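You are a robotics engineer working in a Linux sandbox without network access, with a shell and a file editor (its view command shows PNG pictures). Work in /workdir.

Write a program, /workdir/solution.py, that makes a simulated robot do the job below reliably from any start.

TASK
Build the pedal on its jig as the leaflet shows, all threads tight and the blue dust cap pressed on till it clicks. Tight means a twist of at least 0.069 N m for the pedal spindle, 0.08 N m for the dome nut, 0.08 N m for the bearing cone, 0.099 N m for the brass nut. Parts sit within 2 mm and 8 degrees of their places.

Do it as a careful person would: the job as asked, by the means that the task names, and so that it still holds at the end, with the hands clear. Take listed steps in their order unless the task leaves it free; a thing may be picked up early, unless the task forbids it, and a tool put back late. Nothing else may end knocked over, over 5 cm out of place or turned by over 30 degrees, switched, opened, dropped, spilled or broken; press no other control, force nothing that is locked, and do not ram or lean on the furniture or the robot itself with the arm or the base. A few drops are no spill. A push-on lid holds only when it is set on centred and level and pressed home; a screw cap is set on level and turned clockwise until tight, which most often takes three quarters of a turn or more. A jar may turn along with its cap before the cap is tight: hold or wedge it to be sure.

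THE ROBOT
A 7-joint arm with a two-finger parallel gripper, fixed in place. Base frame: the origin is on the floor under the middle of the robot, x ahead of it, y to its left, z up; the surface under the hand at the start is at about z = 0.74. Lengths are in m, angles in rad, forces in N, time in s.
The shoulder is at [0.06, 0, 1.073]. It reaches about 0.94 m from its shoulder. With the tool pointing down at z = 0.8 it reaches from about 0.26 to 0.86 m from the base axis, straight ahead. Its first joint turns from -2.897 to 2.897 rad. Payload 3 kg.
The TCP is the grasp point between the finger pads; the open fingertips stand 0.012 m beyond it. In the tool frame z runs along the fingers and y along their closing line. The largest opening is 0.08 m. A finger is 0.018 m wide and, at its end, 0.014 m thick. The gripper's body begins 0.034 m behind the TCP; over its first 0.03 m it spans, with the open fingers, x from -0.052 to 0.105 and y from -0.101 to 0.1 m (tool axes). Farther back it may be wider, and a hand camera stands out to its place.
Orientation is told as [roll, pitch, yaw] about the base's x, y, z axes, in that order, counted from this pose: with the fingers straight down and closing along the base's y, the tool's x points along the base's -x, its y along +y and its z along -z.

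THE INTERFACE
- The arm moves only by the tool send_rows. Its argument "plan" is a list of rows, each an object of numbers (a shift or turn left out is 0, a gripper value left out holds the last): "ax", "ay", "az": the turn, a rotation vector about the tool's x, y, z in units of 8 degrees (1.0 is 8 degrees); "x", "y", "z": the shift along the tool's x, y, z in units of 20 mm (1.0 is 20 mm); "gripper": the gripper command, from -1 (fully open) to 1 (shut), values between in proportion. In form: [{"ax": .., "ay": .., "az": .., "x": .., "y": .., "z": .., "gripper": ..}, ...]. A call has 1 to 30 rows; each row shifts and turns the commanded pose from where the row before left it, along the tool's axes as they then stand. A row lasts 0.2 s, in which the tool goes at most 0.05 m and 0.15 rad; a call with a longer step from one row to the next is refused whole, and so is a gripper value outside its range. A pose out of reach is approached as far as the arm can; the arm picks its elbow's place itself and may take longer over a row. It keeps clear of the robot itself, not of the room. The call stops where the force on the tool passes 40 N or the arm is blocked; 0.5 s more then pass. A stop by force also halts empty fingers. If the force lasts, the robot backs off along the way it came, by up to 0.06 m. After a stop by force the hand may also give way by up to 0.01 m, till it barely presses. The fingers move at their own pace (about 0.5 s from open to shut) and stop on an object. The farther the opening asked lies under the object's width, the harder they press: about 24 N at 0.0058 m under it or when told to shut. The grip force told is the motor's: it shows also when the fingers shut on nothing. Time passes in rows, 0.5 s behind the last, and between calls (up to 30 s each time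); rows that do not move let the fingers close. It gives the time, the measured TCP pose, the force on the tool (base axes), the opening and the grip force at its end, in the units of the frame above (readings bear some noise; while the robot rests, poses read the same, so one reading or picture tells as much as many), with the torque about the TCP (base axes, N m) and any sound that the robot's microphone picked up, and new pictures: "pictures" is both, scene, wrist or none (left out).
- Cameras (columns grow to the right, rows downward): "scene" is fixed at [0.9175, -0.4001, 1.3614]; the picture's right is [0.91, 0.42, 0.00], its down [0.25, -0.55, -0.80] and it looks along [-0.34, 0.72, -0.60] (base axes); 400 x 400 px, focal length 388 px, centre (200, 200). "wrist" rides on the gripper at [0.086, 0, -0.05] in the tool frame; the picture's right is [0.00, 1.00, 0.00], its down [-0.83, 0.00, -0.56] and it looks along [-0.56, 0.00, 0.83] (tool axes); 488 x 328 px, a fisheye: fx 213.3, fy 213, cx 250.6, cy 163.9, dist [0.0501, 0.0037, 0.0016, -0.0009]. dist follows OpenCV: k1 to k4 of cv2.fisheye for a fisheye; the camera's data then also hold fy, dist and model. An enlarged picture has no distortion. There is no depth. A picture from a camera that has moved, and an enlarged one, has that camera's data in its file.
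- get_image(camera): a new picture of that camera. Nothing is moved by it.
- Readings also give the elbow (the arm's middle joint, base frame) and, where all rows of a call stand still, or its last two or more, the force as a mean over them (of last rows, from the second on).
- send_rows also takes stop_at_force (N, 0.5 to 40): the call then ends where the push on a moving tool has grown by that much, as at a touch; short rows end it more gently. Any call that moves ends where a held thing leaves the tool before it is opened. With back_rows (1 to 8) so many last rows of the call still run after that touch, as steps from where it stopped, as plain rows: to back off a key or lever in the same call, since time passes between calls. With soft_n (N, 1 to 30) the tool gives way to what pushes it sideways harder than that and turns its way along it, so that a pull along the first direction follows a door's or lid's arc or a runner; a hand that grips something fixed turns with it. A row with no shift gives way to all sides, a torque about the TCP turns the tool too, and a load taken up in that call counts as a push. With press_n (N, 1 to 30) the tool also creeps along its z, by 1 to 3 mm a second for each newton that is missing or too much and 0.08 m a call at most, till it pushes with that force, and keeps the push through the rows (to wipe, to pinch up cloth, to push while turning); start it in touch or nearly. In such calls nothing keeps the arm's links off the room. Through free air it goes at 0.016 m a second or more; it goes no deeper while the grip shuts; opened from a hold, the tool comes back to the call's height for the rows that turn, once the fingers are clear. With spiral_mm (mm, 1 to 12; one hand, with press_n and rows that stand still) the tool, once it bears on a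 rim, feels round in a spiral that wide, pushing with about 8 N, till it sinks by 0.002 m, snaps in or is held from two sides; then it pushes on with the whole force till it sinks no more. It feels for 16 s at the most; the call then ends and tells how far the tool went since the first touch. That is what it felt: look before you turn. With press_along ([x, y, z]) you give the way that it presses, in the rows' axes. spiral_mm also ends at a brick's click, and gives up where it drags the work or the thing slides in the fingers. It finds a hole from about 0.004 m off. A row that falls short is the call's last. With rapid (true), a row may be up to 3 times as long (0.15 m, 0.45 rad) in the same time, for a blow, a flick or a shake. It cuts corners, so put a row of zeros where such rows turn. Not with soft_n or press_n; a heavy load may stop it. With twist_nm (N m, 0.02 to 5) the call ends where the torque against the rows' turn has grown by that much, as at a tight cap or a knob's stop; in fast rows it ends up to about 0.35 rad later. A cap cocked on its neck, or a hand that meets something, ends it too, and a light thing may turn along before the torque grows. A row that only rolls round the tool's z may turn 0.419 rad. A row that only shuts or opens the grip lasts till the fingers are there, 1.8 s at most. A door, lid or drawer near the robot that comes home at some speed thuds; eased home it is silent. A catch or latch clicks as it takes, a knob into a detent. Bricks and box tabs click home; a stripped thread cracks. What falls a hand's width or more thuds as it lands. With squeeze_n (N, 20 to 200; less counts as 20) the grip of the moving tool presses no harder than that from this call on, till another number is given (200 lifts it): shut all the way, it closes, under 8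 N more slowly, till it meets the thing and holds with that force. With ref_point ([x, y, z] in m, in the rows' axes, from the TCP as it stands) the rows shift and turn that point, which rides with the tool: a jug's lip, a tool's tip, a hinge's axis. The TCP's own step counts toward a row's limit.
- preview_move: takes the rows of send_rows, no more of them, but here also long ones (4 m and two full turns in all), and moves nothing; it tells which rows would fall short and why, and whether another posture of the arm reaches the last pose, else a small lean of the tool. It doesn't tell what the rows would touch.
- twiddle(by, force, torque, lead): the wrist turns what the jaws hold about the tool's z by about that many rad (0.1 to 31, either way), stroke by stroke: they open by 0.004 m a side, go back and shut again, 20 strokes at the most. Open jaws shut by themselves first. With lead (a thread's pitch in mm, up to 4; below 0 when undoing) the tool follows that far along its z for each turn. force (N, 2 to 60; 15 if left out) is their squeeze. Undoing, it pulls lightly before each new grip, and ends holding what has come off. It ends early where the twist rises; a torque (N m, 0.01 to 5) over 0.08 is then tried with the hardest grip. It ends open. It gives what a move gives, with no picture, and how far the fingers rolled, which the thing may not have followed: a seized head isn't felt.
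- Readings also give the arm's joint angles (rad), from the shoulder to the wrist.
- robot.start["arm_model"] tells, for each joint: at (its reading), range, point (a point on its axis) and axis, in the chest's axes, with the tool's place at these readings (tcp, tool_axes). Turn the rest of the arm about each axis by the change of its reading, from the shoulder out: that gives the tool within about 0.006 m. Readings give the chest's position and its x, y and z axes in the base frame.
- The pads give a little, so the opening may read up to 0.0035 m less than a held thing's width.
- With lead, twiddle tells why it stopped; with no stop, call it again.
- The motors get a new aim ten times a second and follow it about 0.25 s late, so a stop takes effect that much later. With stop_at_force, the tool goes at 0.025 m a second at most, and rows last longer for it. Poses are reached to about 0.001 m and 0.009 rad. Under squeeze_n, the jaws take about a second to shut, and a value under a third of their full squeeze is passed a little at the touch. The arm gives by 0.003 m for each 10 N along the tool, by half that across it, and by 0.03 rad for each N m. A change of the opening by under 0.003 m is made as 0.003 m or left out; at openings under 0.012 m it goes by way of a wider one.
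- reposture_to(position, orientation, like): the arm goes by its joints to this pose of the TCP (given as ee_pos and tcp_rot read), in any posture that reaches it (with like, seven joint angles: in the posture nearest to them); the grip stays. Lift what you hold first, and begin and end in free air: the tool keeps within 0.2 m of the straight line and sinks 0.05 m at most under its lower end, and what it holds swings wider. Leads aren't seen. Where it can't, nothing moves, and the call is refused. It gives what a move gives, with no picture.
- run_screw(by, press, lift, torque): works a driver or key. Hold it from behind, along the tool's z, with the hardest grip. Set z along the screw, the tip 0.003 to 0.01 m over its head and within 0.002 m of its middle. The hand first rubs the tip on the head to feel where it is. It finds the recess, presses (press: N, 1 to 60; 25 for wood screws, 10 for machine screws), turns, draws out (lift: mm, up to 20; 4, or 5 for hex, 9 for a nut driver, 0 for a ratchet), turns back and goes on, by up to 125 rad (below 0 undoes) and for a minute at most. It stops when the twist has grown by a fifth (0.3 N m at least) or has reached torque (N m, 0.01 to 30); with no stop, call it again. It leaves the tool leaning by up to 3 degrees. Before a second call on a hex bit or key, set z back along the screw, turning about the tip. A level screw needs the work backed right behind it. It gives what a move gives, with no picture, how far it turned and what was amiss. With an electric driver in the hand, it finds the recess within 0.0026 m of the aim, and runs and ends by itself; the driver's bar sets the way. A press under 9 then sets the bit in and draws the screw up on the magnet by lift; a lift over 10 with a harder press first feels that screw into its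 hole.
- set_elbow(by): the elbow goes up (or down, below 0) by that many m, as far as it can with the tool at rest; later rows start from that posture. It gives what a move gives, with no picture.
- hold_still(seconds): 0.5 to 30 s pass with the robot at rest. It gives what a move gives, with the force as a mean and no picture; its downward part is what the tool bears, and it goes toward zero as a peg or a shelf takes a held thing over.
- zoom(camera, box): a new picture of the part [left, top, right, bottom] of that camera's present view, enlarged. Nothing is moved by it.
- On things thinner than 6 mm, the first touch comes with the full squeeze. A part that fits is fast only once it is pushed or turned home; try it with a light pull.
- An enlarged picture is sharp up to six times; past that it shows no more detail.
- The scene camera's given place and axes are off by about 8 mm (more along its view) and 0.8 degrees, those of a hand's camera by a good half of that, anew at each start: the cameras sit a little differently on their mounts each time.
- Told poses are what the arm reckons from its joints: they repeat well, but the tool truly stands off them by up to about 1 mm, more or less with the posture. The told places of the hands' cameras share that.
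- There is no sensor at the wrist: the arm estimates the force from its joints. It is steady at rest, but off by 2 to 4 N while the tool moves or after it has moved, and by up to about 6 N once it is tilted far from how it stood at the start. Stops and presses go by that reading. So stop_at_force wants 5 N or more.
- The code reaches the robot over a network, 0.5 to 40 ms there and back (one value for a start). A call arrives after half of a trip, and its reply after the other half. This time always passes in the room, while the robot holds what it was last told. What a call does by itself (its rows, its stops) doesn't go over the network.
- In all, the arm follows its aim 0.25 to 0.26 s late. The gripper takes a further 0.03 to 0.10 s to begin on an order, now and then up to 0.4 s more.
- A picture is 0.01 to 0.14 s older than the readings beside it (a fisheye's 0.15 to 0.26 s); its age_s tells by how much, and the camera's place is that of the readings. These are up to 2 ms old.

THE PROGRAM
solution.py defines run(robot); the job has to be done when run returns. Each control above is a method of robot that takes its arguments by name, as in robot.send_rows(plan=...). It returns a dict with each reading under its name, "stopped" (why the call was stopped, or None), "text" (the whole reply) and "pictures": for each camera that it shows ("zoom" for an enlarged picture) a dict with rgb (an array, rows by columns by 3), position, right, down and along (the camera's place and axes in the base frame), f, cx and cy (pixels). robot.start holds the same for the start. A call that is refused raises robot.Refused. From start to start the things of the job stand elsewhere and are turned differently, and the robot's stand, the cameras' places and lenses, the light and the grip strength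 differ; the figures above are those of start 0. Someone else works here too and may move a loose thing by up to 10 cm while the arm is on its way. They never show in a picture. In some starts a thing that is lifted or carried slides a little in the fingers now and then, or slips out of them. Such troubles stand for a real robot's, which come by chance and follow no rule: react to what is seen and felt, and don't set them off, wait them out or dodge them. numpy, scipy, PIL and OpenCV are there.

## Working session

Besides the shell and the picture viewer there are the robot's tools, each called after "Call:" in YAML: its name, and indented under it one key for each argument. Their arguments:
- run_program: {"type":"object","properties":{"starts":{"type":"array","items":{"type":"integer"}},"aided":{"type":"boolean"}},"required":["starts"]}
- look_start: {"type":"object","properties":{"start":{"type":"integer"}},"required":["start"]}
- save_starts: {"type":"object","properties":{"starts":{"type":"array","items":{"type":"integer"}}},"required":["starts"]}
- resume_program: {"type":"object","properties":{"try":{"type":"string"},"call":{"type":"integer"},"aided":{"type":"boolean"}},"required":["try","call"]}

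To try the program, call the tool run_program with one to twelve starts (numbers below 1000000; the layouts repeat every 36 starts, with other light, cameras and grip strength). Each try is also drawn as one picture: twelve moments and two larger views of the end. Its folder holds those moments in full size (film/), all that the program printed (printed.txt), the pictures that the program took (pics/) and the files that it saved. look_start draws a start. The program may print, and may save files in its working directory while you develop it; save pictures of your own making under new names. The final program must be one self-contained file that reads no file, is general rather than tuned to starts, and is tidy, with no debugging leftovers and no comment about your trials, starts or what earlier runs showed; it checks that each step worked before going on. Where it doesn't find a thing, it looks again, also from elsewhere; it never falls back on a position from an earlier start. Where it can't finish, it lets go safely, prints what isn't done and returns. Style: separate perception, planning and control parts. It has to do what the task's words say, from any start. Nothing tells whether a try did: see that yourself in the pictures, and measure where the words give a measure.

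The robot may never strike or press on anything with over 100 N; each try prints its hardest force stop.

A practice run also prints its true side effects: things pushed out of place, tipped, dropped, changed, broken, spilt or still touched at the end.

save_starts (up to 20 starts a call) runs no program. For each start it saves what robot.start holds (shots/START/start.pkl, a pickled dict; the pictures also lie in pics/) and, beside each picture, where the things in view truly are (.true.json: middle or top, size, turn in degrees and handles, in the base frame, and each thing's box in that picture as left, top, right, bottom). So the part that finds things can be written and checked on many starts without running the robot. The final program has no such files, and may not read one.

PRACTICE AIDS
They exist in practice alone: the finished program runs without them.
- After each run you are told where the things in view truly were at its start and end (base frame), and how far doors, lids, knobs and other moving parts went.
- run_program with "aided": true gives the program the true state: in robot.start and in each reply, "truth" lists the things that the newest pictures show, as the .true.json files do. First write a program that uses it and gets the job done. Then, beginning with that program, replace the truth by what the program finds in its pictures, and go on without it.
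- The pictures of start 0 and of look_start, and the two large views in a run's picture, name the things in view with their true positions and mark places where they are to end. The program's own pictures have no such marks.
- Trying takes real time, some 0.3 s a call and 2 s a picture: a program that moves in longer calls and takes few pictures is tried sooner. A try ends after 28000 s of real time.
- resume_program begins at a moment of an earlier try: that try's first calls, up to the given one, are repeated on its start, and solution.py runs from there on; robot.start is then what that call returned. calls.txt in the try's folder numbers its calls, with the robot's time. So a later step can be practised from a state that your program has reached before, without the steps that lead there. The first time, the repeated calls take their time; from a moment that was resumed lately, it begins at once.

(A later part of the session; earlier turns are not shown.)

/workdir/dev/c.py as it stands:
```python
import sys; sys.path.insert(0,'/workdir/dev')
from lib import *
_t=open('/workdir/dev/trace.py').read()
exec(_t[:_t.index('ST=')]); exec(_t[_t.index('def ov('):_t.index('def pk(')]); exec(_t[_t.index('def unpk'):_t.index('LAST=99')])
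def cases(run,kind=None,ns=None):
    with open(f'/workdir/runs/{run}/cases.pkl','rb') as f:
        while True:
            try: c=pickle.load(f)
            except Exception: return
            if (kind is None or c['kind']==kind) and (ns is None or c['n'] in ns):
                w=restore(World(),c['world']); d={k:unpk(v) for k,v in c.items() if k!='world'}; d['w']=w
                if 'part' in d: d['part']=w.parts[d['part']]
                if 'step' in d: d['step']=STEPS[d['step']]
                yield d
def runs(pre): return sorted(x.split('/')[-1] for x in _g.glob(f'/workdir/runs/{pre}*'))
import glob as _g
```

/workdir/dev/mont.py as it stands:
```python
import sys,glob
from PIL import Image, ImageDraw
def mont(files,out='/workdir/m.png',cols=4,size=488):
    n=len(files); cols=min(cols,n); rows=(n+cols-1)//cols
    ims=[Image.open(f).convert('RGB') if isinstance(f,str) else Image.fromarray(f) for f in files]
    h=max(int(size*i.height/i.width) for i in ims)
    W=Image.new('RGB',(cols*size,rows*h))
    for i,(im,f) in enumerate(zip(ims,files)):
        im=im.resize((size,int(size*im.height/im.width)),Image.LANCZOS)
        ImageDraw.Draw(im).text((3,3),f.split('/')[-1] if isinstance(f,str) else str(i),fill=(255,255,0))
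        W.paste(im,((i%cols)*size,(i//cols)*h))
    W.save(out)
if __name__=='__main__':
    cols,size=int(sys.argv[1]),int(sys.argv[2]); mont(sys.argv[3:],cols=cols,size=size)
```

```bash
cd /workdir/dev && cat trace.py; cat ../src/64_scout.py
```

```text
# dev tracing by monkeypatch: log.txt, overlays o*.jpg, cases.pkl, state snapshots
def jf(w,p): 
    if p is None: return 'None'
    q=w.jig.pose.inv()@p if w.jig.pose else p
    return '(%.1f %.1f %.1f y%.1f t%.1f)'%(*(q.p*1e3),q.yaw/DEG,q.tilt/DEG)
ST={'calls':0,'t':0,'b':None}
def tlog(*a): log('%4d %3d'%(ST['t'],ST['calls']),*a)
def jpg(ims,tag):
    N[0]+=1; ims=[cv2.resize(i,(int(400*i.shape[1]/i.shape[0]),400),interpolation=cv2.INTER_AREA) for i in ims]
    cv2.imwrite('o%03d_%s.jpg'%(N[0],tag.replace(' ','_')),np.hstack(ims)[...,::-1],[1,85]); return N[0]
def ov(view,shape,pose,others=()):
    im=view.rgb.copy(); P,_=visible_contour(view,shape,pose,others)
    for u,v in view.project(pose(P)): cv2.circle(im,(int(round((u-.5)*16)),int(round((v-.5)*16))),10,(0,255,0),-1,cv2.LINE_AA,4)
    return im
def pk(x):
    if isinstance(x,Pose): return ('P',x.p,x.R)
    if isinstance(x,View): return ('V',{k:pk(v) for k,v in x.__dict__.items() if k not in('tone','colours','busy','hand','rgb')},cv2.imencode('.jpg',x.rgb,[1,97])[1])
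    if isinstance(x,list): return [pk(v) for v in x]
    return x
def wstate(w): return dict(level=w.level,table=w.table,poses=[pk(t.pose) for t in [w.jig,w.leaflet]+w.boards+w.parts],built=[w.parts.index(p) for p in w.built],cal=ST['b'].arm.calibration.values)
def case(kind,n,**kw):
    with open('cases.pkl','ab') as f: pickle.dump(dict(kind=kind,n=n,world=wstate(ST['b'].world),**{k:pk(v) for k,v in kw.items()}),f)
def wrapf(owner,name):
    def deco(f):
        old=owner[name] if isinstance(owner,dict) else getattr(owner,name)
        new=lambda *a,**k:f(old,*a,**k)
        if isinstance(owner,dict): owner[name]=new
        else: setattr(owner,name,new)
    return deco
G=globals()
STD=('time','ee_pos','tcp_rot','contact_force','ft_torque','opening','gripper_force','joint angles','elbow','chest position','chest axes',"joints allow a turn about the tool's z of",'stops so far','mean force')
class Spy:
    def __init__(s,r): s.r=r; s.start=r.start; s.Refused=r.Refused
    def __getattr__(s,n):
        def f(**k):
            ST['calls']+=1
            try: r=getattr(s.r,n)(**k)
            except s.Refused as e: tlog('REFUSED',n,e); raise
            ST['t']=r.get('time',ST['t'])
            if n in('send_rows','twiddle','reposture_to'):
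                x=[l[:110] for l in r['text'].split('\n') if l.split(':')[0] not in STD and l and not l.startswith('mean force') and (not l.startswith('rows') or 'short' in l)]; ST['F']=r['contact_force']
                if r['stopped'] or n=='twiddle' or any('heard' in l or 'short' in l for l in x): tlog('  *',n,'z%.1f'%((r['ee_pos'][2]-0.74)*1e3),'F',r['contact_force'],'o%.1f'%(r['opening']*1e3),' | '.join(x).replace('the force on the tool changed by as much as was asked; the commanded pose now lies on the ro','TOUCH')[:200])
            return r
        return f
@wrapf(Trouble,'__init__')
def _(old,s,*a): old(s,*a); tlog('TROUBLE',*a,'o%.1f F%.1f'%(ST['b'].arm.opening*1e3,ST['b'].arm.squeeze))
@wrapf(G,'examine')
def _(old,w,part,views,hints=()):
    p0=part.pose; t=time.process_time(); r=old(w,part,views,hints); n=jpg([ov(v,part.shape,r[1],w.bodies([part])) for v in views],'look_'+part.name)
    case('examine',n,part=w.parts.index(part),views=views,out=r[1])
    tlog(' look #%d'%n,part.name,'s%.2f'%r[0],'flat' if r[2] else 'FREE',jf(w,r[1]),'moved %.1f'%(np.linalg.norm(r[1](part.shape.centre)-part.centre)*1e3),'%.1fs'%(time.process_time()-t)); return r
@wrapf(Scout,'confirm')
def _(old,s,part,views):
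    p0=part.pose; oldp=G['polish']; got=[]
    G['polish']=lambda w,part,pose,views:got.append((views,oldp(w,part,pose,views))) or got[-1][1]
    try: return old(s,part,views)
    finally:
        G['polish']=oldp; w=s.world
        if got:
            vs,r=max(got,key=lambda g:g[1][0]); n=jpg([ov(vs[-1],part.shape,r[1],w.bodies([part]))],'conf_'+part.name); case('confirm',n,part=w.parts.index(part),views=vs,before=p0,out=r[1])
            tlog(' conf #%d'%n,'s%.2f'%r[0],'alone %.2f/%d'%likeness(part.kind,r[1],vs[-1:],w.bodies([part])),'flat' if r[2] else 'FREE',jf(w,r[1]),'d',np.round((r[1](part.shape.centre)-p0(part.shape.centre))*1e3,1))
@wrapf(G,'measure_hold')
def _(old,kind,hold,contact,views,others):
    h=old(kind,hold,contact,views,others); T=views[0].tool; w=ST['b'].world; n=jpg([ov(v,kind.shape,T@h,others) for v in views],'hold_'+ST['b'].hand.part.name)
    case('hold',n,part=w.parts.index(ST['b'].hand.part),step=len(w.built),views=views,hold=hold,contact=contact,out=h)
    tlog(' hold #%d'%n,'s%.2f'%edge_support(kind.shape,T@h,views,others)[0],'d',np.round((h(contact)-hold(contact))*1e3,2),np.round(rotvec(h.R@hold.R.T)/DEG,1),'o%.1f'%(views[0].opening*1e3)); return h
@wrapf(G,'measure_seat')
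def _(old,w,step,views,others):
    R_=old(w,step,views,others); r=R_[1]; s=w.seat(step,step.entry); m=w.mate(step); p=r@s.inv()@m.pose
    n=jpg([ov(v,m.shape,p,others) for v in views],'seat_'+step.part) if ST['b'].hand.part else 0
    tlog(' seat #%d'%n,'s%.2f'%R_[0],jf(w,r),'was',jf(w,s)); return R_
@wrapf(G,'find_in_line')
def _(old,w,part,step,views,expected):
    t=time.process_time(); r=old(w,part,step,views,expected); n=jpg([ov(v,part.shape,r[1],w.bodies([part])) for v in views],'line_'+part.name)
    case('line',n,part=w.parts.index(part),step=len(w.built),views=views,expected=expected,out=r[1])
    tlog(' line #%d'%n,part.name,'s%.2f'%r[0],jf(w,r[1]),'exp %.1f'%expected,'%.1fs'%(time.process_time()-t)); return r
def pdesc(w,p):
    if p is None: return 'NONE'
    g=p.grip; f=lambda t:'f%d l%d'%(wrap(facing(t)-w.jig.pose.yaw)/DEG,np.sign(-t.R[2,0])*round(lean_of(t)/DEG))
    return 'c%.1f w%.0f pad%s pick %s o%.0f > %s z%.0f o%.0f'%(p.cost,g.width*1e3,np.round(g.hold(g.contact)[::2]*1e3).astype(int),f(p.pick.tool),p.pick.opening*1e3,f(p.place.tool),w.height(p.place.tool@g.hold),p.place.opening*1e3)
for _n in('fitting','transfer','sweep'):
    @wrapf(Planner,_n)
    def _(old,s,part,*a,_n=_n,**k):
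        t=time.process_time(); r=old(s,part,*a,**k)
        if s is ST['b'].planner: tlog(' plan',_n,part.name,pdesc(s.world,r),'%.1fs'%(time.process_time()-t))
        return r
@wrapf(Planner,'awkward')
def _(old,s): r=old(s); tlog('awkward',[p.name for p in r]); return r
@wrapf(Arm,'align')
def _(old,s,T,pt,*a,**k):
    c=ST['calls']; r=old(s,T,pt,*a,**k); tlog(' align',ST['calls']-c,np.round((s.pose(pt)-T(pt))*1e3,1),'%.1fdeg'%(s.pose.gap(T)[1]/DEG)); return r
@wrapf(Hand,'take')
def _(old,s,part,grip,top):
    old(s,part,grip,top); tlog(' took o%.1f/%.1f F%.0f'%(s.arm.opening*1e3,grip.width*1e3,s.arm.squeeze),'off',np.round((s.grip.hold(grip.contact)-grip.hold(grip.contact))*1e3,1))
@wrapf(Hand,'lower')
def _(old,s,z,*a):
    r=old(s,z,*a)
    if r>1.2*MM: tlog(' lower short %.1f'%(r*1e3),ST['F'],np.round(s.arm.joints,2))
    return r
@wrapf(Hand,'release')
def _(old,s,o): tlog(' release',jf(s.world,s.arm.pose@s.grip.hold)); old(s,o)
@wrapf(G,'find_parts')
def _(old,w,views,parts):
    t=time.process_time(); parts=list(parts); old(w,views,parts)
    ims=[]
    for v in views:
        im=v.rgb
        for th in w.known(): 
            v2=copy.copy(v); v2.rgb=im; im=ov(v2,th.shape,th.pose)
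        ims.append(im)
    N[0]+=1; cv2.imwrite('o%03d_survey.jpg'%N[0],np.hstack([cv2.resize(i,(i.shape[1]*800//i.shape[0],800),interpolation=cv2.INTER_AREA) for i in ims])[...,::-1]); case('survey',N[0],views=views)
    tlog('survey #%d'%N[0],'%.1fs'%(time.process_time()-t),'; '.join('%s %s'%(p.name,jf(w,p.pose)) for p in parts if not w.on_peg(p)))
@wrapf(Calibration,'solve')
def _(old,s,jig,a,b): r=old(s,jig,a,b); tlog('cal',len(a),'s%.2f'%edge_support(JIG.shape,r,a)[0],fmt(r),np.round(s.values*1e3,1)); return r
@wrapf(Builder,'perform')
def _(old,s,step):
    k=STEPS.index(step)
    if k>=LAST: raise SystemExit
    if not os.path.exists('s%d.pkl'%k): pickle.dump(dict(calls=ST['calls'],world=wstate(s.world),start={k:v for k,v in ST['start'].items() if k in('arm_model','pictures')}),open('s%d.pkl'%k,'wb'))
    tlog('== STEP',k,step.part,'real %d cpu %d'%(time.time()-T0,time.process_time())); return old(s,step)
@wrapf(Builder,'__init__')
def _(old,s,r): ST['b']=s; old(s,r)
def unpk(x):
    if isinstance(x,tuple) and len(x)==3 and isinstance(x[0],str) and x[0]=='P': return Pose(x[1],x[2])
    if isinstance(x,tuple) and len(x)==3 and isinstance(x[0],str) and x[0]=='V':
        v=View.__new__(View); v.__dict__.update({k:unpk(y) for k,y in x[1].items()}); v.rgb=cv2.imdecode(x[2],1)
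        back=v.pose.inv()@v.tool; v.hand=[(PALM,back)]+[(FINGERS[s],back@Pose(s*v.opening/2*Y)) for s in FINGERS]; return v
    if isinstance(x,list): return [unpk(y) for y in x]
    return x
def restore(w,d):
    w.level,w.table=d['level'],d['table']
    for t,p in zip([w.jig,w.leaflet]+w.boards+w.parts,d['poses']): t.pose=unpk(p)
    w.built=[w.parts[i] for i in d['built']]; return w
LAST=99; RESUME=None
@wrapf(G,'run')
def _(old,robot):
    if RESUME:
        d=pickle.load(open(RESUME,'rb')); ST['calls']=d['calls']
        for k,v in d['start'].items(): robot.start[k]=v
        def build(s):
            restore(s.world,d['world']); s.arm.calibration.values=d['world']['cal']; s.arm._read(robot.start)
            for step in STEPS[len(s.world.built):]: s.persist(functools.partial(s.perform,step),8)
        Builder.build=build
    ST['start']=robot.start
    try: old(Spy(robot))
    except SystemExit: pass
    except Exception:
        import traceback; log(traceback.format_exc()); print('CRASH')
    import resource; tlog('END real %d cpu %d rss %d'%(time.time()-T0,time.process_time(),resource.getrusage(0).ru_maxrss/1000))


# Places of the camera and middles of its pictures for an overview (jig's frame), a second choice after the first.
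OVERVIEWS = ([((0.22, -0.18), 0.12, 0.62), ((-0.02, -0.18), -0.02, 0.76), ((-0.26, -0.18), -0.2, 0.62)],
             [((0.32, 0.03), 0.18, 0.62), ((0.05, 0.02), 0, 0.9), ((-0.32, 0.03), -0.3, 0.62)])
# Heading (from the jig's y axis), lean, distance and height of the camera for each calibration view.
JIG_VIEWS = ((0, 20, 0.19, 0.19), (55, 0, 0.1, 0.2), (105, 0, 0.1, 0.19), (0, 0, 0.09, 0.19), (-55, 0, 0.1, 0.2),
             (-105, 0, 0.1, 0.19))


class Scout:
    """Moves the camera about and keeps the picture of the world up to date."""

    def __init__(self, robot, hand):
        self.robot, self.hand = robot, hand
        self.arm, self.planner, self.world = hand.arm, hand.planner, hand.world
        self.eye = Eye(robot, self.arm)

    def stand(self, eye, yaw, lean=0.0):
        """Takes the camera to a point or near it, if it can."""
        station = self.planner.station(self.planner.space(), eye, yaw, lean)
        if station:
            self.hand.travel(*station, 0.08)
        return bool(station)

    def picture(self, points, margin=6 * MM):
        view = self.eye.close(points, margin)
        if view is None:
            raise Trouble('the camera cannot see the place')
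        return view

    def sightings(self):
        """Places where the jig seems to be: in the scene picture, then in pictures from around the robot."""
        level = self.world.level
        yield spot_jig(View(self.robot.get_image(camera='scene')['pictures']['scene']), level)
        for bearing in np.array([40, 0, 80, -40, -80]) * DEG:
            if self.stand(0.45 * along(bearing) + (level + 0.42) * Z, bearing):
                yield spot_jig(self.eye.wide(), level)

    def find_jig(self):
        for fit, point in self.sightings():
            bearing = heading(point)
            if fit > 0.25 and self.stand(point - 0.15 * along(bearing) + 0.38 * Z, bearing):
                view = self.eye.panorama(upright(point, bearing), (0.28, 0.28))
                score, pose = search(JIG, [view], [Pose(point, R) for R in attitudes(JIG)], 0.045, level=True)
                if score > LIKELY:
                    self.world.jig.pose = pose
                    return
        raise Trouble('the jig was not found')

    def overview(self, stations):
        jig, views = self.world.jig.pose, []
        for place, middle, width in stations:
            if self.stand(jig([*place, 0.39]), jig.yaw + math.pi / 2):
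                views.append(self.eye.panorama(jig @ Pose([middle, 0.06, 0]), (width, 0.62)))
        return views

    def calibrate(self):
        """Looks at the jig from several sides and at the fingers, and solves for the camera and the arm."""
        arm, jig, jig_views, finger_views = self.arm, self.world.jig, [], []
        for opening, sides in ((0.02, [0]), (0.05, [1, -1]), (0.08, [1, -1])):
            arm.grip(opening)
            finger_views += [self.picture(arm.pose(side * (opening / 2 + 0.006) * Y), 0.022) for side in sides]
        for extra in (0, 25):
            for turn, lean, distance, height in JIG_VIEWS:
                yaw = jig.pose.yaw + (90 + turn + extra) * DEG
                if self.stand(jig.pose.p - distance * along(yaw) + height * Z, yaw, lean * DEG):
                    jig_views.append(self.picture(jig.pose(JIG.shape.hull), 12 * MM))
            jig.pose = arm.calibration.solve(jig.pose, jig_views, finger_views)
            if len(jig_views) > 3 and edge_support(JIG.shape, jig.pose, jig_views)[0] > 0.55:
                self.world.level = jig.pose.p[2]
                return
        raise Trouble('the camera could not be calibrated')

    def first_survey(self):
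        """Finds the jig and what stands around it, calibrates, and then finds the parts."""
        world, views = self.world, []
        self.find_jig()
        for stations in OVERVIEWS:
            views += self.overview(stations)
            if find_fixtures(world, views):
                break
        else:
            raise Trouble('the boards and the leaflet were not found')
        for part in world.parts:
            part.pose = world.peg(part)
        self.calibrate()
        for view in views:
            self.arm.calibration.apply(view)
        self.survey(views)

    def survey(self, views=None):
        """Finds the boards and the loose parts anew, from a second side if any is missing."""
        world = self.world
        views = views or self.overview(OVERVIEWS[0])
        for part in filter(world.on_peg, world.loose()):
            part.pose = None
        find_fixtures(world, views)
        find_parts(world, views, world.loose())
        missing = [part for part in world.loose() if part.pose is None]
        if missing:
            find_parts(world, views + self.overview(OVERVIEWS[1]), missing)

    def visit(self, points, other_eye=None):
        """A near picture of some points from a good side."""
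        viewpoint = self.planner.viewpoint(self.planner.space(), points, self.arm.joints, other_eye)
        if viewpoint is None:
            raise Trouble('there is no place to look from')
        self.hand.travel(*viewpoint, 0.08)
        return self.picture(points, 12 * MM)

    def look_at(self, part):
        """Takes a part's pose anew from near views, and gives those."""
        views, hints, points = [], [], part.pose(part.shape.sample)
        while len(views) < 3:
            views.append(self.visit(points, views[-1].pose.p if views else None))
            score, pose, flat = examine(self.world, part, views, hints)
            hints.append(pose)
            if score > (LIKELY if len(views) > 1 else SURE if flat else 1):
                part.pose = pose
                return views
        part.pose = None
        raise Trouble(f'the {part.name} is not where it was')

    def confirm(self, part, views):
        """From above a part, refines its pose with one more view."""
        view = self.picture(part.pose(part.shape.hull))
        for fit in (functools.partial(polish, pose=part.pose), examine):
            score, pose, _ = fit(self.world, part, views=views + [view])
            alone, count = likeness(part.kind, pose, [view], self.world.bodies([part]))
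            if score > LIKELY and (count <= 30 or alone > 0.7 * LIKELY):
                break
        else:
            raise Trouble(f'the {part.name} has moved')
        part.pose, planned = part.kind.nearest_twin(pose, part.pose), part.pose
        if not alike(part.kind, pose, planned, 0.2):
            raise Trouble(f'the {part.name} lies otherwise than it seemed')

    def review_hold(self, views=()):
        """Measures how the part sits in the jaws; gives whether that has changed much."""
        hand, shape, grip = self.hand, self.hand.part.shape, self.hand.grip
        self.arm.settle()
        view = self.picture((self.arm.pose @ grip.hold)(shape.hull), 6 * MM + 0.3 * shape.radius)
        hold = measure_hold(hand.part.kind, grip.hold, grip.contact, [view, *views], self.world.bodies())
        hand.grip = Grip(hold, hold.inv()(grip.hold(grip.contact)), grip.width)
        shift = np.linalg.norm(hold(grip.contact) - grip.hold(grip.contact))
        return shift > 1.5 * MM or hold.gap(grip.hold)[1] > 3 * DEG

    def review_entry(self, step, entered=False):
        """Looks at the mouth of a mate and, unless that hides its foot, at the held part.

        Gives whether the part has slid in the jaws, how well the mouth shows, and the step's entry pose.
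        """
        hand, world, mate = self.hand, self.world, self.world.mate(step)
        self.arm.settle()
        mouth, corners = world.seat(step, step.entry).p, mate.pose(mate.shape.hull)
        rim = corners[corners[:, 2] > corners[:, 2].max() - 5 * MM] if step.rocks else []
        view = self.picture([mouth - 0.012 * Z, mouth + 0.018 * Z, *rim], 0.012)
        slid = not entered and self.review_hold([view])
        others = world.bodies([mate]) + [(hand.part.shape, view.tool @ hand.grip.hold)]
        return slid, *measure_seat(world, step, [view], others)

    def locate(self, part, step, views, expected):
        """The likeness and pose of a part on the line of its seat, once that line has been checked."""
        world = self.world
        if step.x:
            others = world.bodies([world.mate(step), part]) + [(part.shape, world.seat(step, expected))]
            world.move_mate(step, measure_seat(world, step, views, others)[1])
        return find_in_line(world, part, step, views, expected)

    def inspect(self, part, step, expected):
        """Finds a part on the line of its seat, from two sides or, if in doubt, from three."""
        world = self.world
        heights = (step.seat, expected + 6 if part.pose else step.entry)
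        points = np.vstack([world.seat(step, height)(part.shape.sample) for height in heights])
        views = [self.visit(points)]
        for _ in range(2):
            views.append(self.visit(points, views[-1].pose.p))
            score, pose = self.locate(part, step, views, expected)
            if score > SURE and abs(world.height(pose) - expected) < 1.2:
                break
        part.pose = pose if score > LIKELY else None
```

```bash
cd /workdir && cat src/66_build.py src/20_world.py
```

```text
# Shifts (mm, ahead of the camera and to its left) with which a part is tried on its mate.
TRIES = ((0, 0), (0, 0), (1, 0), (-1, 0), (0, 1), (0, -1), (2, 0), (-2, 0))
SEATED = 1.5    # mm above its seat up to which a part counts as home
PROBE = 3.5     # mm by which a part that could tip the pedal is put in before another look


class Builder:
    """Works through the steps of the leaflet."""

    def __init__(self, robot):
        self.refused = robot.Refused
        self.world, self.arm = World(), Arm(robot)
        self.planner = Planner(self.world, self.arm.kinematics)
        self.hand = Hand(self.arm, self.planner)
        self.scout = Scout(robot, self.hand)

    def build(self):
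        self.persist(self.scout.first_survey, 2)
        self.persist(self.prepare, 8)
        for step in STEPS:
            self.persist(functools.partial(self.perform, step), 8)

    def persist(self, task, attempts):
        """Tries a task until it goes through, freeing the hand after each failure."""
        for attempt in range(attempts):
            try:
                if attempt:
                    self.free_hand()
                return task()
            except (Trouble, self.refused):
                if attempt == attempts - 1:
                    raise

    def free_hand(self):
        """Puts down what the hand carries, or lets go of what it was turning."""
        if self.hand.part:
            self.set_down()
        else:
            self.arm.grip(min(self.arm.opening + 4 * MM, 0.08))

    def prepare(self):
        """Moves the parts that would be hard to take, or in the way, once the pedal grows."""
        for _ in range(3):
            if not [part for part in self.planner.awkward() if self.clear_away(part)]:
                return

    def find(self, part):
        """Near views of a part, after a new survey if its place is unknown."""
        if part.pose is None:
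            self.scout.survey()
        if part.pose is None:
            raise Trouble(f'the {part.name} was not found')
        return self.scout.look_at(part)

    def clear_away(self, part):
        """Brings a part to a roomy spot and turns it as upright as can be; gives whether it could be moved."""
        moves = 0
        for _ in range(6):
            views = self.find(part)
            if moves and part.uprightness(part.pose) > 0.9:
                break
            plan = self.planner.transfer(part)
            if plan is None:
                other = self.planner.obstacle(part)
                if not (self.clear_away(other) if other else self.sweep(part)):
                    break
            elif moves and part.uprightness(plan.place.tool @ plan.grip.hold) < part.uprightness(part.pose) + 0.3:
                break
            else:
                self.take(part, plan, views)
                self.set_down(plan.place)
                moves += 1
        return moves > 0

    def take(self, part, plan, views):
        stop, part.pose = plan.pick, plan.pose
        eye = (stop.tool.shifted(stop.rise * Z) @ CAMERA_MOUNT).p
        if all(unit(eye - part.centre) @ unit(view.pose.p - part.centre) > 0.9 for view in views):
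            views = views + [self.scout.visit(part.pose(part.shape.core[:20]), eye)]
        self.hand.hover(stop, stop.opening)
        self.scout.confirm(part, views)
        self.hand.take(part, plan.grip, stop.tool.p[2] + stop.rise)

    def set_down(self, stop=None):
        """Leaves the held part at the stop; failing that, on its peg or on a bare spot."""
        hand, part = self.hand, self.hand.part
        for attempt in range(6):
            stop = stop or self.planner.refuge(part, hand.grip, hand.peg if attempt < 4 else None)
            if stop is None:
                break
            goal, top = stop.tool @ hand.grip.hold, stop.tool.p[2] + stop.rise
            hand.hover(stop)
            if not self.scout.review_hold() and (hand.bring(goal, stop.rise, 8) or attempt == 5):
                hand.release(stop.opening)
                part.pose = self.world.settled(part, part.pose) or part.pose
                return hand.rise(max(top, part.pose(part.shape.hull)[:, 2].max() + 0.022))
            hand.rise(top)
            stop = None
        raise Trouble(f'there is no place to put the {part.name} down')

    def sweep(self, part):
        """Pushes a small part out of a corner with a reflector, and puts that back; gives whether there was a way."""
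        arm, hand = self.arm, self.hand
        paddle = next((p for p in self.world.loose() if p.name == 'reflector' and self.world.on_peg(p)), None)
        if paddle is None or part.shape.radius > 0.016 or self.planner.transfer(part, self.world.loose()):
            return False
        views = self.find(paddle)
        plan = self.planner.sweep(part, paddle)
        if plan is None:
            return False
        self.take(paddle, plan, views)
        stop = plan.place
        hand.hover(stop)
        self.planner.failures.append(stop.tool)
        if not self.scout.review_hold() and hand.bring(stop.tool @ plan.grip.hold, stop.rise, 7):
            push, start = stop.onward[-1].p - stop.tool.p, arm.pose.p
            hand.check(arm.shift(push, 4 * MM, stop_at_force=7), may_touch=True)
            part.pose = part.pose.shifted(arm.pose.p - start - BLADE_GAP * unit(push))
            part.pose = self.world.settled(part, part.pose) or part.pose
            hand.check(arm.shift(-BLADE_GAP * unit(push)))
        hand.rise(stop.tool.p[2] + stop.rise)
        self.set_down()
        return True

    def perform(self, step):
        world, part = self.world, self.world.part_for(step)
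        if part.pose is None:
            self.scout.inspect(part, step, step.seat)
        if not world.in_line(part, step, step.release + 1 if step.thread or step.snaps else step.seat + SEATED):
            self.place(part, *self.fetch(part, step))
        if step.thread:
            self.screw(part, step)
        if step.snaps:
            self.press(part, step)
        if not world.in_line(part, step, step.seat + SEATED):
            raise Trouble(f'the {part.name} is not in its seat')
        world.built.append(part)

    def fetch(self, part, step):
        """Takes a part in a grip that suits its step. Gives the way of doing the step and the plan for it."""
        planner = self.planner
        for limit in (EASY, EASY, HARD):
            views = self.find(part)
            plan = step.better and planner.fitting(part, step.better)
            way, plan = (step.better, plan) if plan else (step, planner.fitting(part, step, limit))
            other = None if plan else planner.obstacle(part, step)
            if plan is None and other is None and self.world.on_peg(part):
                plan = planner.fitting(part, step)
            if plan is None and not self.clear_away(other or part):
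                plan = planner.fitting(part, step)
            if plan:
                self.take(part, plan, views)
                return way, plan
        raise Trouble(f'there is no way to take the {part.name}')

    def place(self, part, step, plan):
        """Puts the held part onto its mate, gives it the first turn if it has a thread, and lets go."""
        arm, hand, world, thread = self.arm, self.hand, self.world, step.thread
        stop = self.insert(part, step, plan.place, plan.grip)
        stopped = None
        if thread:
            axis, start, sinking = (arm.aim @ hand.grip.hold).p, arm.aim, -thread.pitch / 3 * MM * Z
            turns = [start.turned(-s * SWEEP * Z, axis).shifted(s * sinking) for s in steps(SWEEP, 0.13)]
            stopped = arm.run(turns[1:], squeeze_n=20)
        hand.release(stop.opening)
        expected = thread.bites - thread.pitch / 3 if thread else world.height(part.pose) if step.snaps else step.seat
        part.pose = world.seat(step, expected)
        hand.rise(stop.tool.p[2] + min(stop.rise, 0.04))
        self.scout.inspect(part, step, expected)
        if stopped or not world.in_line(part, step, step.release + 1):
            raise Trouble(f'the {part.name} did not go on')

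    def insert(self, part, step, stop, grip):
        """Lines the held part up over its mate and lowers it as far as the stop; gives the stop that it used."""
        hand, world = self.hand, self.world
        depth, tries = world.seat(step, step.entry).inv() @ stop.tool @ grip.hold, list(TRIES)
        for _ in range(len(TRIES) + 4):
            hand.hover(stop)
            slid, shown, entry = self.scout.review_entry(step)
            world.move_mate(step, entry)
            if slid:
                stop = self.planner.install(self.planner.space(), part, hand.grip, step)
                if stop is None:
                    break
                depth = world.seat(step, step.entry).inv() @ stop.tool @ hand.grip.hold
                continue
            yaw, (ahead, left) = facing(self.arm.pose), tries.pop(0)
            shift = (ahead * along(yaw) + left * along(yaw + math.pi / 2)) * (0.6 if step.deepest else 1) * MM
            if self.slide_on(step, (entry @ depth).shifted(shift), shown):
                return stop
            hand.rise(stop.tool.p[2] + stop.rise)
            if not tries:
                break
        raise Trouble(f'the {part.name} does not go onto its place')

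    def slide_on(self, step, target, shown):
        """Takes the held part from just over its mate straight down to the target; gives whether it went on."""
        arm, hand, world, hold = self.arm, self.hand, self.world, self.hand.grip.hold
        tool, sunk = target @ hold.inv(), (step.entry - world.height(target)) * MM
        hand.check(arm.align(tool.shifted((sunk + 3 * MM) * Z), hold.p, fine=bool(step.deepest)))
        if step.lean and hand.lower(tool.p[2] + 8 * MM, 13) < 2 * MM:
            foot = world.jig.pose.p - target.p
            hand.check(arm.align(tool.shifted([*foot[:2], 8 * MM]), hold.p))
        if step.deepest and (hand.lower(tool.p[2] + sunk - PROBE * MM, 8) > 1.2 * MM or self.tipped(step, shown)):
            return False
        if step.thread:
            hand.lower(tool.p[2] - 2.5 * MM, 7, 2 * MM)
        else:
            hand.lower(tool.p[2] + (0 if step.lean else 0.5) * MM, 13, 2.5 * MM)
        return world.height(arm.pose @ hold) < step.release + 1

    def tipped(self, step, shown):
        """Whether the held part has pushed its mate over instead of going in."""
        _, still_shown, entry = self.scout.review_entry(step, entered=True)
        return still_shown < 0.7 * shown or entry.gap(self.world.seat(step, step.entry))[0] > 2.5 * MM

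    def screw(self, part, step):
        """Runs a part down its thread in quick strokes, and tightens it with strokes that feel the twist."""
        arm, hand, world, thread = self.arm, self.hand, self.world, step.thread
        stop = self.planner.screwing(self.planner.space([part]), step)
        if stop is None:
            raise Trouble(f'there is no room to turn the {part.name}')
        height, advance = world.height(part.pose), thread.pitch / 3

        def start():
            return stop.tool.shifted((thread.level(height) - thread.level(step.seat)) * MM * Z)

        above = Pose(part.pose(part.shape.high[2] * Z) + (TIPS + 6 * MM) * Z, stop.tool.R)
        hand.travel(above, stop.joints, stop.opening)
        hand.check(arm.align(above, TIPS * Z))
        stop.tool = Pose([*arm.aim.p[:2], stop.tool.p[2]], stop.tool.R)
        if hand.lower(start().p[2], 10) > 2.5 * MM:
            raise Trouble(f'the fingers do not pass the {part.name}')
        while (strokes := min(9, int((height - step.seat - 0.9) / advance))) > 0:
            before = height
            for _ in range(strokes):
                hand.stroke((thread.level(height) - thread.level(height - advance)) * MM, stop.opening)
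                height -= advance
            view = self.scout.picture(part.pose(part.shape.hull), 0.012)
            score, part.pose = self.scout.locate(part, step, [view], height)
            if score < LIKELY or strokes > 3 and world.height(part.pose) > (before + height) / 2 + 0.3:
                hand.rise(above.p[2])
                self.scout.inspect(part, step, height)
                if part.pose and world.height(part.pose) > thread.bites:
                    self.place(part, *self.fetch(part, step))
                raise Trouble(f'the {part.name} does not run down its thread')
            height = min(world.height(part.pose), before - advance)
            hand.check(arm.move(start()))
        for _ in range(14):
            if arm.twiddle(by=SWEEP, lead=thread.pitch, torque=thread.torque, force=15):
                hand.rise(above.p[2])
                return self.scout.inspect(part, step, step.seat)
            height = max(height - advance, step.seat)
            hand.check(arm.move(start(), turn=0.14, openings=[(0, stop.opening)]))
        hand.rise(above.p[2])
        raise Trouble(f'the {part.name} does not get tight')

    def press(self, part, step):
        """Presses a part home with the shut fingertips."""
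        arm, hand = self.arm, self.hand
        stop = self.planner.pressing(self.planner.space([part]), step)
        if stop is None:
            raise Trouble(f'there is no room to press the {part.name}')
        hand.hover(stop, 0)
        hand.check(arm.align(stop.tool.shifted(stop.rise * Z), TIPS * Z))
        for force in (28, 36):
            if not self.snapped():
                hand.lower(stop.tool.p[2] - 0.014, force, 1.5 * MM)
                hand.rise(stop.tool.p[2] + stop.rise)
        self.scout.inspect(part, step, step.seat)
        if not self.snapped():
            raise Trouble(f'the {part.name} did not click')

    def snapped(self):
        return any('snap' in sound or 'click' in sound for sound in self.arm.sounds)

    def withdraw(self):
        """Ends with the hand empty, open and well above the bench."""
        try:
            self.free_hand()
        finally:
            self.hand.rise(max(self.arm.pose.p[2], self.world.level + 0.26))


def run(robot):
    builder = Builder(robot)
    for task in (builder.build, builder.withdraw):
        try:
            task()
        except (Trouble, robot.Refused) as trouble:
            print(f'Stopped: {trouble}.')
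    left = [step.part for step in STEPS[len(builder.world.built):]]
    print(f'Not done: {", ".join(left)}.' if left else 'The pedal is built.')

class Thing:
    """Something on the bench. It has no pose while its place is unknown."""

    def __init__(self, name, kind, pose=None, deck=None, home=None):
        self.name, self.kind, self.shape, self.pose = name, kind, kind.shape, pose
        self.deck = deck    # half length, half width and height of a flat top that things can stand on
        self.home = home    # the board that has a peg for it, and its place there

    @property
    def centre(self):
        return self.pose(self.shape.centre)

    def uprightness(self, pose):
        """1 if it is the right way up in that pose, 0 if it lies and -1 if it is upside down."""
        return abs(pose.R[2, 2]) if self.kind.reversible else pose.R[2, 2]


class World:
    """What the robot knows of the bench."""

    def __init__(self):
        self.level = 0.74
        self.jig = Thing('jig', JIG, deck=(0.056, 0.037, 0.01))
        self.leaflet = Thing('leaflet', LEAFLET)
        self.boards = [Thing('board', kind, deck=(0.087, 0.117, 0.01)) for kind in BOARDS]
        self.clutter = []
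        self.built = []         # the parts of the steps that are done
        self.table = None       # the corners of the table's top
        self.parts = [Thing(name, KINDS[name], home=(board, np.array(place) * MM))
                      for board, stock in zip(self.boards, STOCK) for name, *place in stock]

    def known(self, without=()):
        things = [self.jig, self.leaflet] + self.boards + self.clutter + self.parts
        return [thing for thing in things if thing.pose is not None and thing not in without]

    def bodies(self, without=()):
        return [(thing.shape, thing.pose) for thing in self.known(without)]

    def floor(self, points):
        """Height of the table, board or jig base under each point."""
        heights = np.full(np.shape(points)[:-1], self.level)
        for thing in [self.jig] + self.boards:
            if thing.pose is not None:
                local = (points - thing.pose.p) @ thing.pose.R
                heights[(np.abs(local[..., :2]) < thing.deck[:2]).all(-1)] = self.level + thing.deck[2]
        return heights

    def taken(self, part, pose):
        """Whether another part fills the room that this one would take in that pose."""
        core = pose(part.shape.core)
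        return any(np.mean(other.shape.distance(other.pose.inv()(core)) < 0) > 0.6
                   for other in self.parts if other is not part and other.pose is not None)

    def bears(self, part, pose):
        """Whether the part could lie there, on the table or on something that stands on it."""
        corners = pose(part.shape.hull)
        on_table = cv2.pointPolygonTest(np.float32(self.table[:, :2]), pose(part.shape.centre)[:2], True) > -6 * MM
        return on_table and -6 * MM < (corners[:, 2] - self.floor(corners)).min() < 6 * MM

    def loose(self):
        return [part for part in self.parts if part not in self.built]

    def fixed(self):
        return [self.jig, self.leaflet] + self.boards + self.built

    def part_for(self, step):
        return next(part for part in self.loose() if part.name == step.part)

    def peg(self, part):
        board, place = part.home
        return board.pose @ Pose(place)

    def on_peg(self, part, within=8 * MM):
        return part.pose is not None and np.linalg.norm(self.peg(part)(part.shape.centre) - part.centre) < within

    def mate(self, step):
        return self.jig if step.mate is None else self.built[step.mate]

    def seat(self, step, height=None):
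        """The pose of a step's part in line with its mate's mouth, at its seat or another height (mm)."""
        mate = self.mate(step).pose
        mouth = mate([step.x * MM, 0, self.level + step.entry * MM - mate.p[2]])
        height = step.seat if height is None else height
        yaw = mate.yaw if self.mate(step).kind.period else self.jig.pose.yaw
        return upright([*mouth[:2], self.level + height * MM], yaw + step.turn * DEG)

    def move_mate(self, step, entry):
        """Notes that the step's entry has been seen at that pose, if its mate is one that can move."""
        if step.rocks:
            mate = self.mate(step)
            mate.pose = entry @ self.seat(step, step.entry).inv() @ mate.pose

    def nominal(self, step):
        """The seat of a step's part if nothing had any play."""
        mate = self.jig.pose if step.mate is None else self.nominal(STEPS[step.mate])
        return upright([*mate(step.x * MM * X)[:2], self.level + step.seat * MM], mate.yaw + step.turn * DEG)

    def height(self, pose):
        """Of a pose above the bench, in mm."""
        return (pose.p[2] - self.level) / MM

    def in_line(self, part, step, below):
        """Whether the part stands in line with its seat, with its foot under that height."""
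        if part.pose is None:
            return False
        off = np.linalg.norm((part.centre - self.nominal(step)(part.shape.centre))[:2])
        return (off < (4.5 if step.x or step.thread else 2.5) * MM and part.pose.tilt < (15 if step.thread else 8) * DEG
                and step.seat - 2 < self.height(part.pose) < below)

    def support(self, part, point):
        """The height of what a part would rest on at that point: a peg of its kind, or the floor."""
        pegs = [self.peg(other).p for other in self.parts if other.kind is part.kind]
        return next((peg[2] for peg in pegs if np.linalg.norm((peg - point)[:2]) < 6 * MM), self.floor(point))

    def settled(self, part, pose, sight=Z):
        """The nearest pose along a line of sight in which the part rests flat on something, or None."""
        centre = pose(part.shape.centre)
        R = turn_onto(pose.R @ part.kind.nearest_rest(pose.R[2]), Z) @ pose.R
        if part.kind.keyed and self.on_peg(part):
            R = self.peg(part).R
        pose = Pose(centre - R @ part.shape.centre, R)
        lowest = pose(part.shape.hull)[:, 2].min()
        for reach in sorted(np.arange(-24, 25, 2) * MM, key=abs):
            height = self.support(part, centre + reach * sight / sight[2])
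            if abs(lowest + reach - height) < 1.1 * MM:
                return pose.shifted((height - lowest) * sight / sight[2])
        return None
```

```bash
cd /workdir/dev && cat lib.py ed.py; rm -rf /tmp/src_032b; cp -r ../src /tmp/src_032b; cat > q15.py <<'EOF'
from c import *
import collections
n=collections.Counter()
for r in runs('032'):
    for c in cases(r): n[c['kind'],c['part'].name if 'part' in c else '']+=1
print(sorted(n.items()))
EOF
python q15.py
```

```text
import glob as _g, sys as _s, pickle, json, time
_s.path.insert(0,'/workdir/dev')
for _f in sorted(_g.glob('/workdir/src/*.py')):
    exec(compile(open(_f).read(),_f,'exec'),globals())
np.set_printoptions(precision=3,suppress=True,linewidth=200)
from mont import mont
def overlay(view,bodies,col=(0,255,0),scale=1,rgb=None):
    im=(view.rgb if rgb is None else rgb).copy()
    if scale!=1: im=cv2.resize(im,None,fx=scale,fy=scale,interpolation=cv2.INTER_CUBIC)
    for sh,pose in bodies:
        P,T=visible_contour(view,sh,pose)
        uv=view.project(pose(P))*scale
        for u,v in uv: cv2.circle(im,(int(round((u-.5)*16)),int(round((v-.5)*16))),10,col,-1,cv2.LINE_AA,4)
    return im
def show(ims,cols=4,size=488,out='/workdir/m.png'): mont(ims,out=out,cols=cols,size=size)
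def sub(f,a,b):
    f='/workdir/'+(f if '/' in f else 'src/'+f+'.py'); s=open(f).read(); assert s.count(a)==1,(f,a,s.count(a)); open(f,'w').write(s.replace(a,b))
def swap(f,start,end,new):
    f='/workdir/'+(f if '/' in f else 'src/'+f+'.py'); s=open(f).read(); assert s.count(start)==1,(f,start,s.count(start)); a=s.index(start); b=s.index(end,a+1) if end else len(s); open(f,'w').write(s[:a]+new+s[b:])
[(('confirm', 'barrel'), 11), (('confirm', 'block'), 32), (('confirm', 'brass nut'), 1), (('confirm', 'cage'), 12), (('confirm', 'cap'), 8), (('confirm', 'cone'), 1), (('confirm', 'cup plate'), 1), (('confirm', 'dome nut'), 12), (('confirm', 'reflector'), 79), (('confirm', 'rod plate'), 15), (('confirm', 'seal'), 14), (('confirm', 'spindle'), 11), (('confirm', 'washer'), 1), (('examine', 'barrel'), 11), (('examine', 'block'), 53), (('examine', 'brass nut'), 1), (('examine', 'cage'), 13), (('examine', 'cap'), 12), (('examine', 'cone'), 1), (('examine', 'cup plate'), 1), (('examine', 'dome nut'), 34), (('examine', 'reflector'), 98), (('examine', 'rod plate'), 21), (('examine', 'seal'), 15), (('examine', 'spindle'), 11), (('examine', 'washer'), 1), (('hold', 'barrel'), 11), (('hold', 'block'), 36), (('hold', 'brass nut'), 1), (('hold', 'cage'), 12), (('hold', 'cap'), 8), (('hold', 'cone'), 2), (('hold', 'cup plate'), 1), (('hold', 'dome nut'), 11), (('hold', 'reflector'), 58), (('hold', 'rod plate'), 15), (('hold', 'seal'), 21), (('hold', 'spindle'), 11), (('hold', 'washer'), 1), (('line', 'barrel'), 11), (('line', 'block'), 24), (('line', 'brass nut'), 5), (('line', 'cage'), 13), (('line', 'cap'), 2), (('line', 'cone'), 4), (('line', 'cup plate'), 1), (('line', 'dome nut'), 8), (('line', 'reflector'), 3), (('line', 'rod plate'), 11), (('line', 'seal'), 11), (('line', 'spindle'),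 48), (('line', 'washer'), 1), (('survey', ''), 13)]
```

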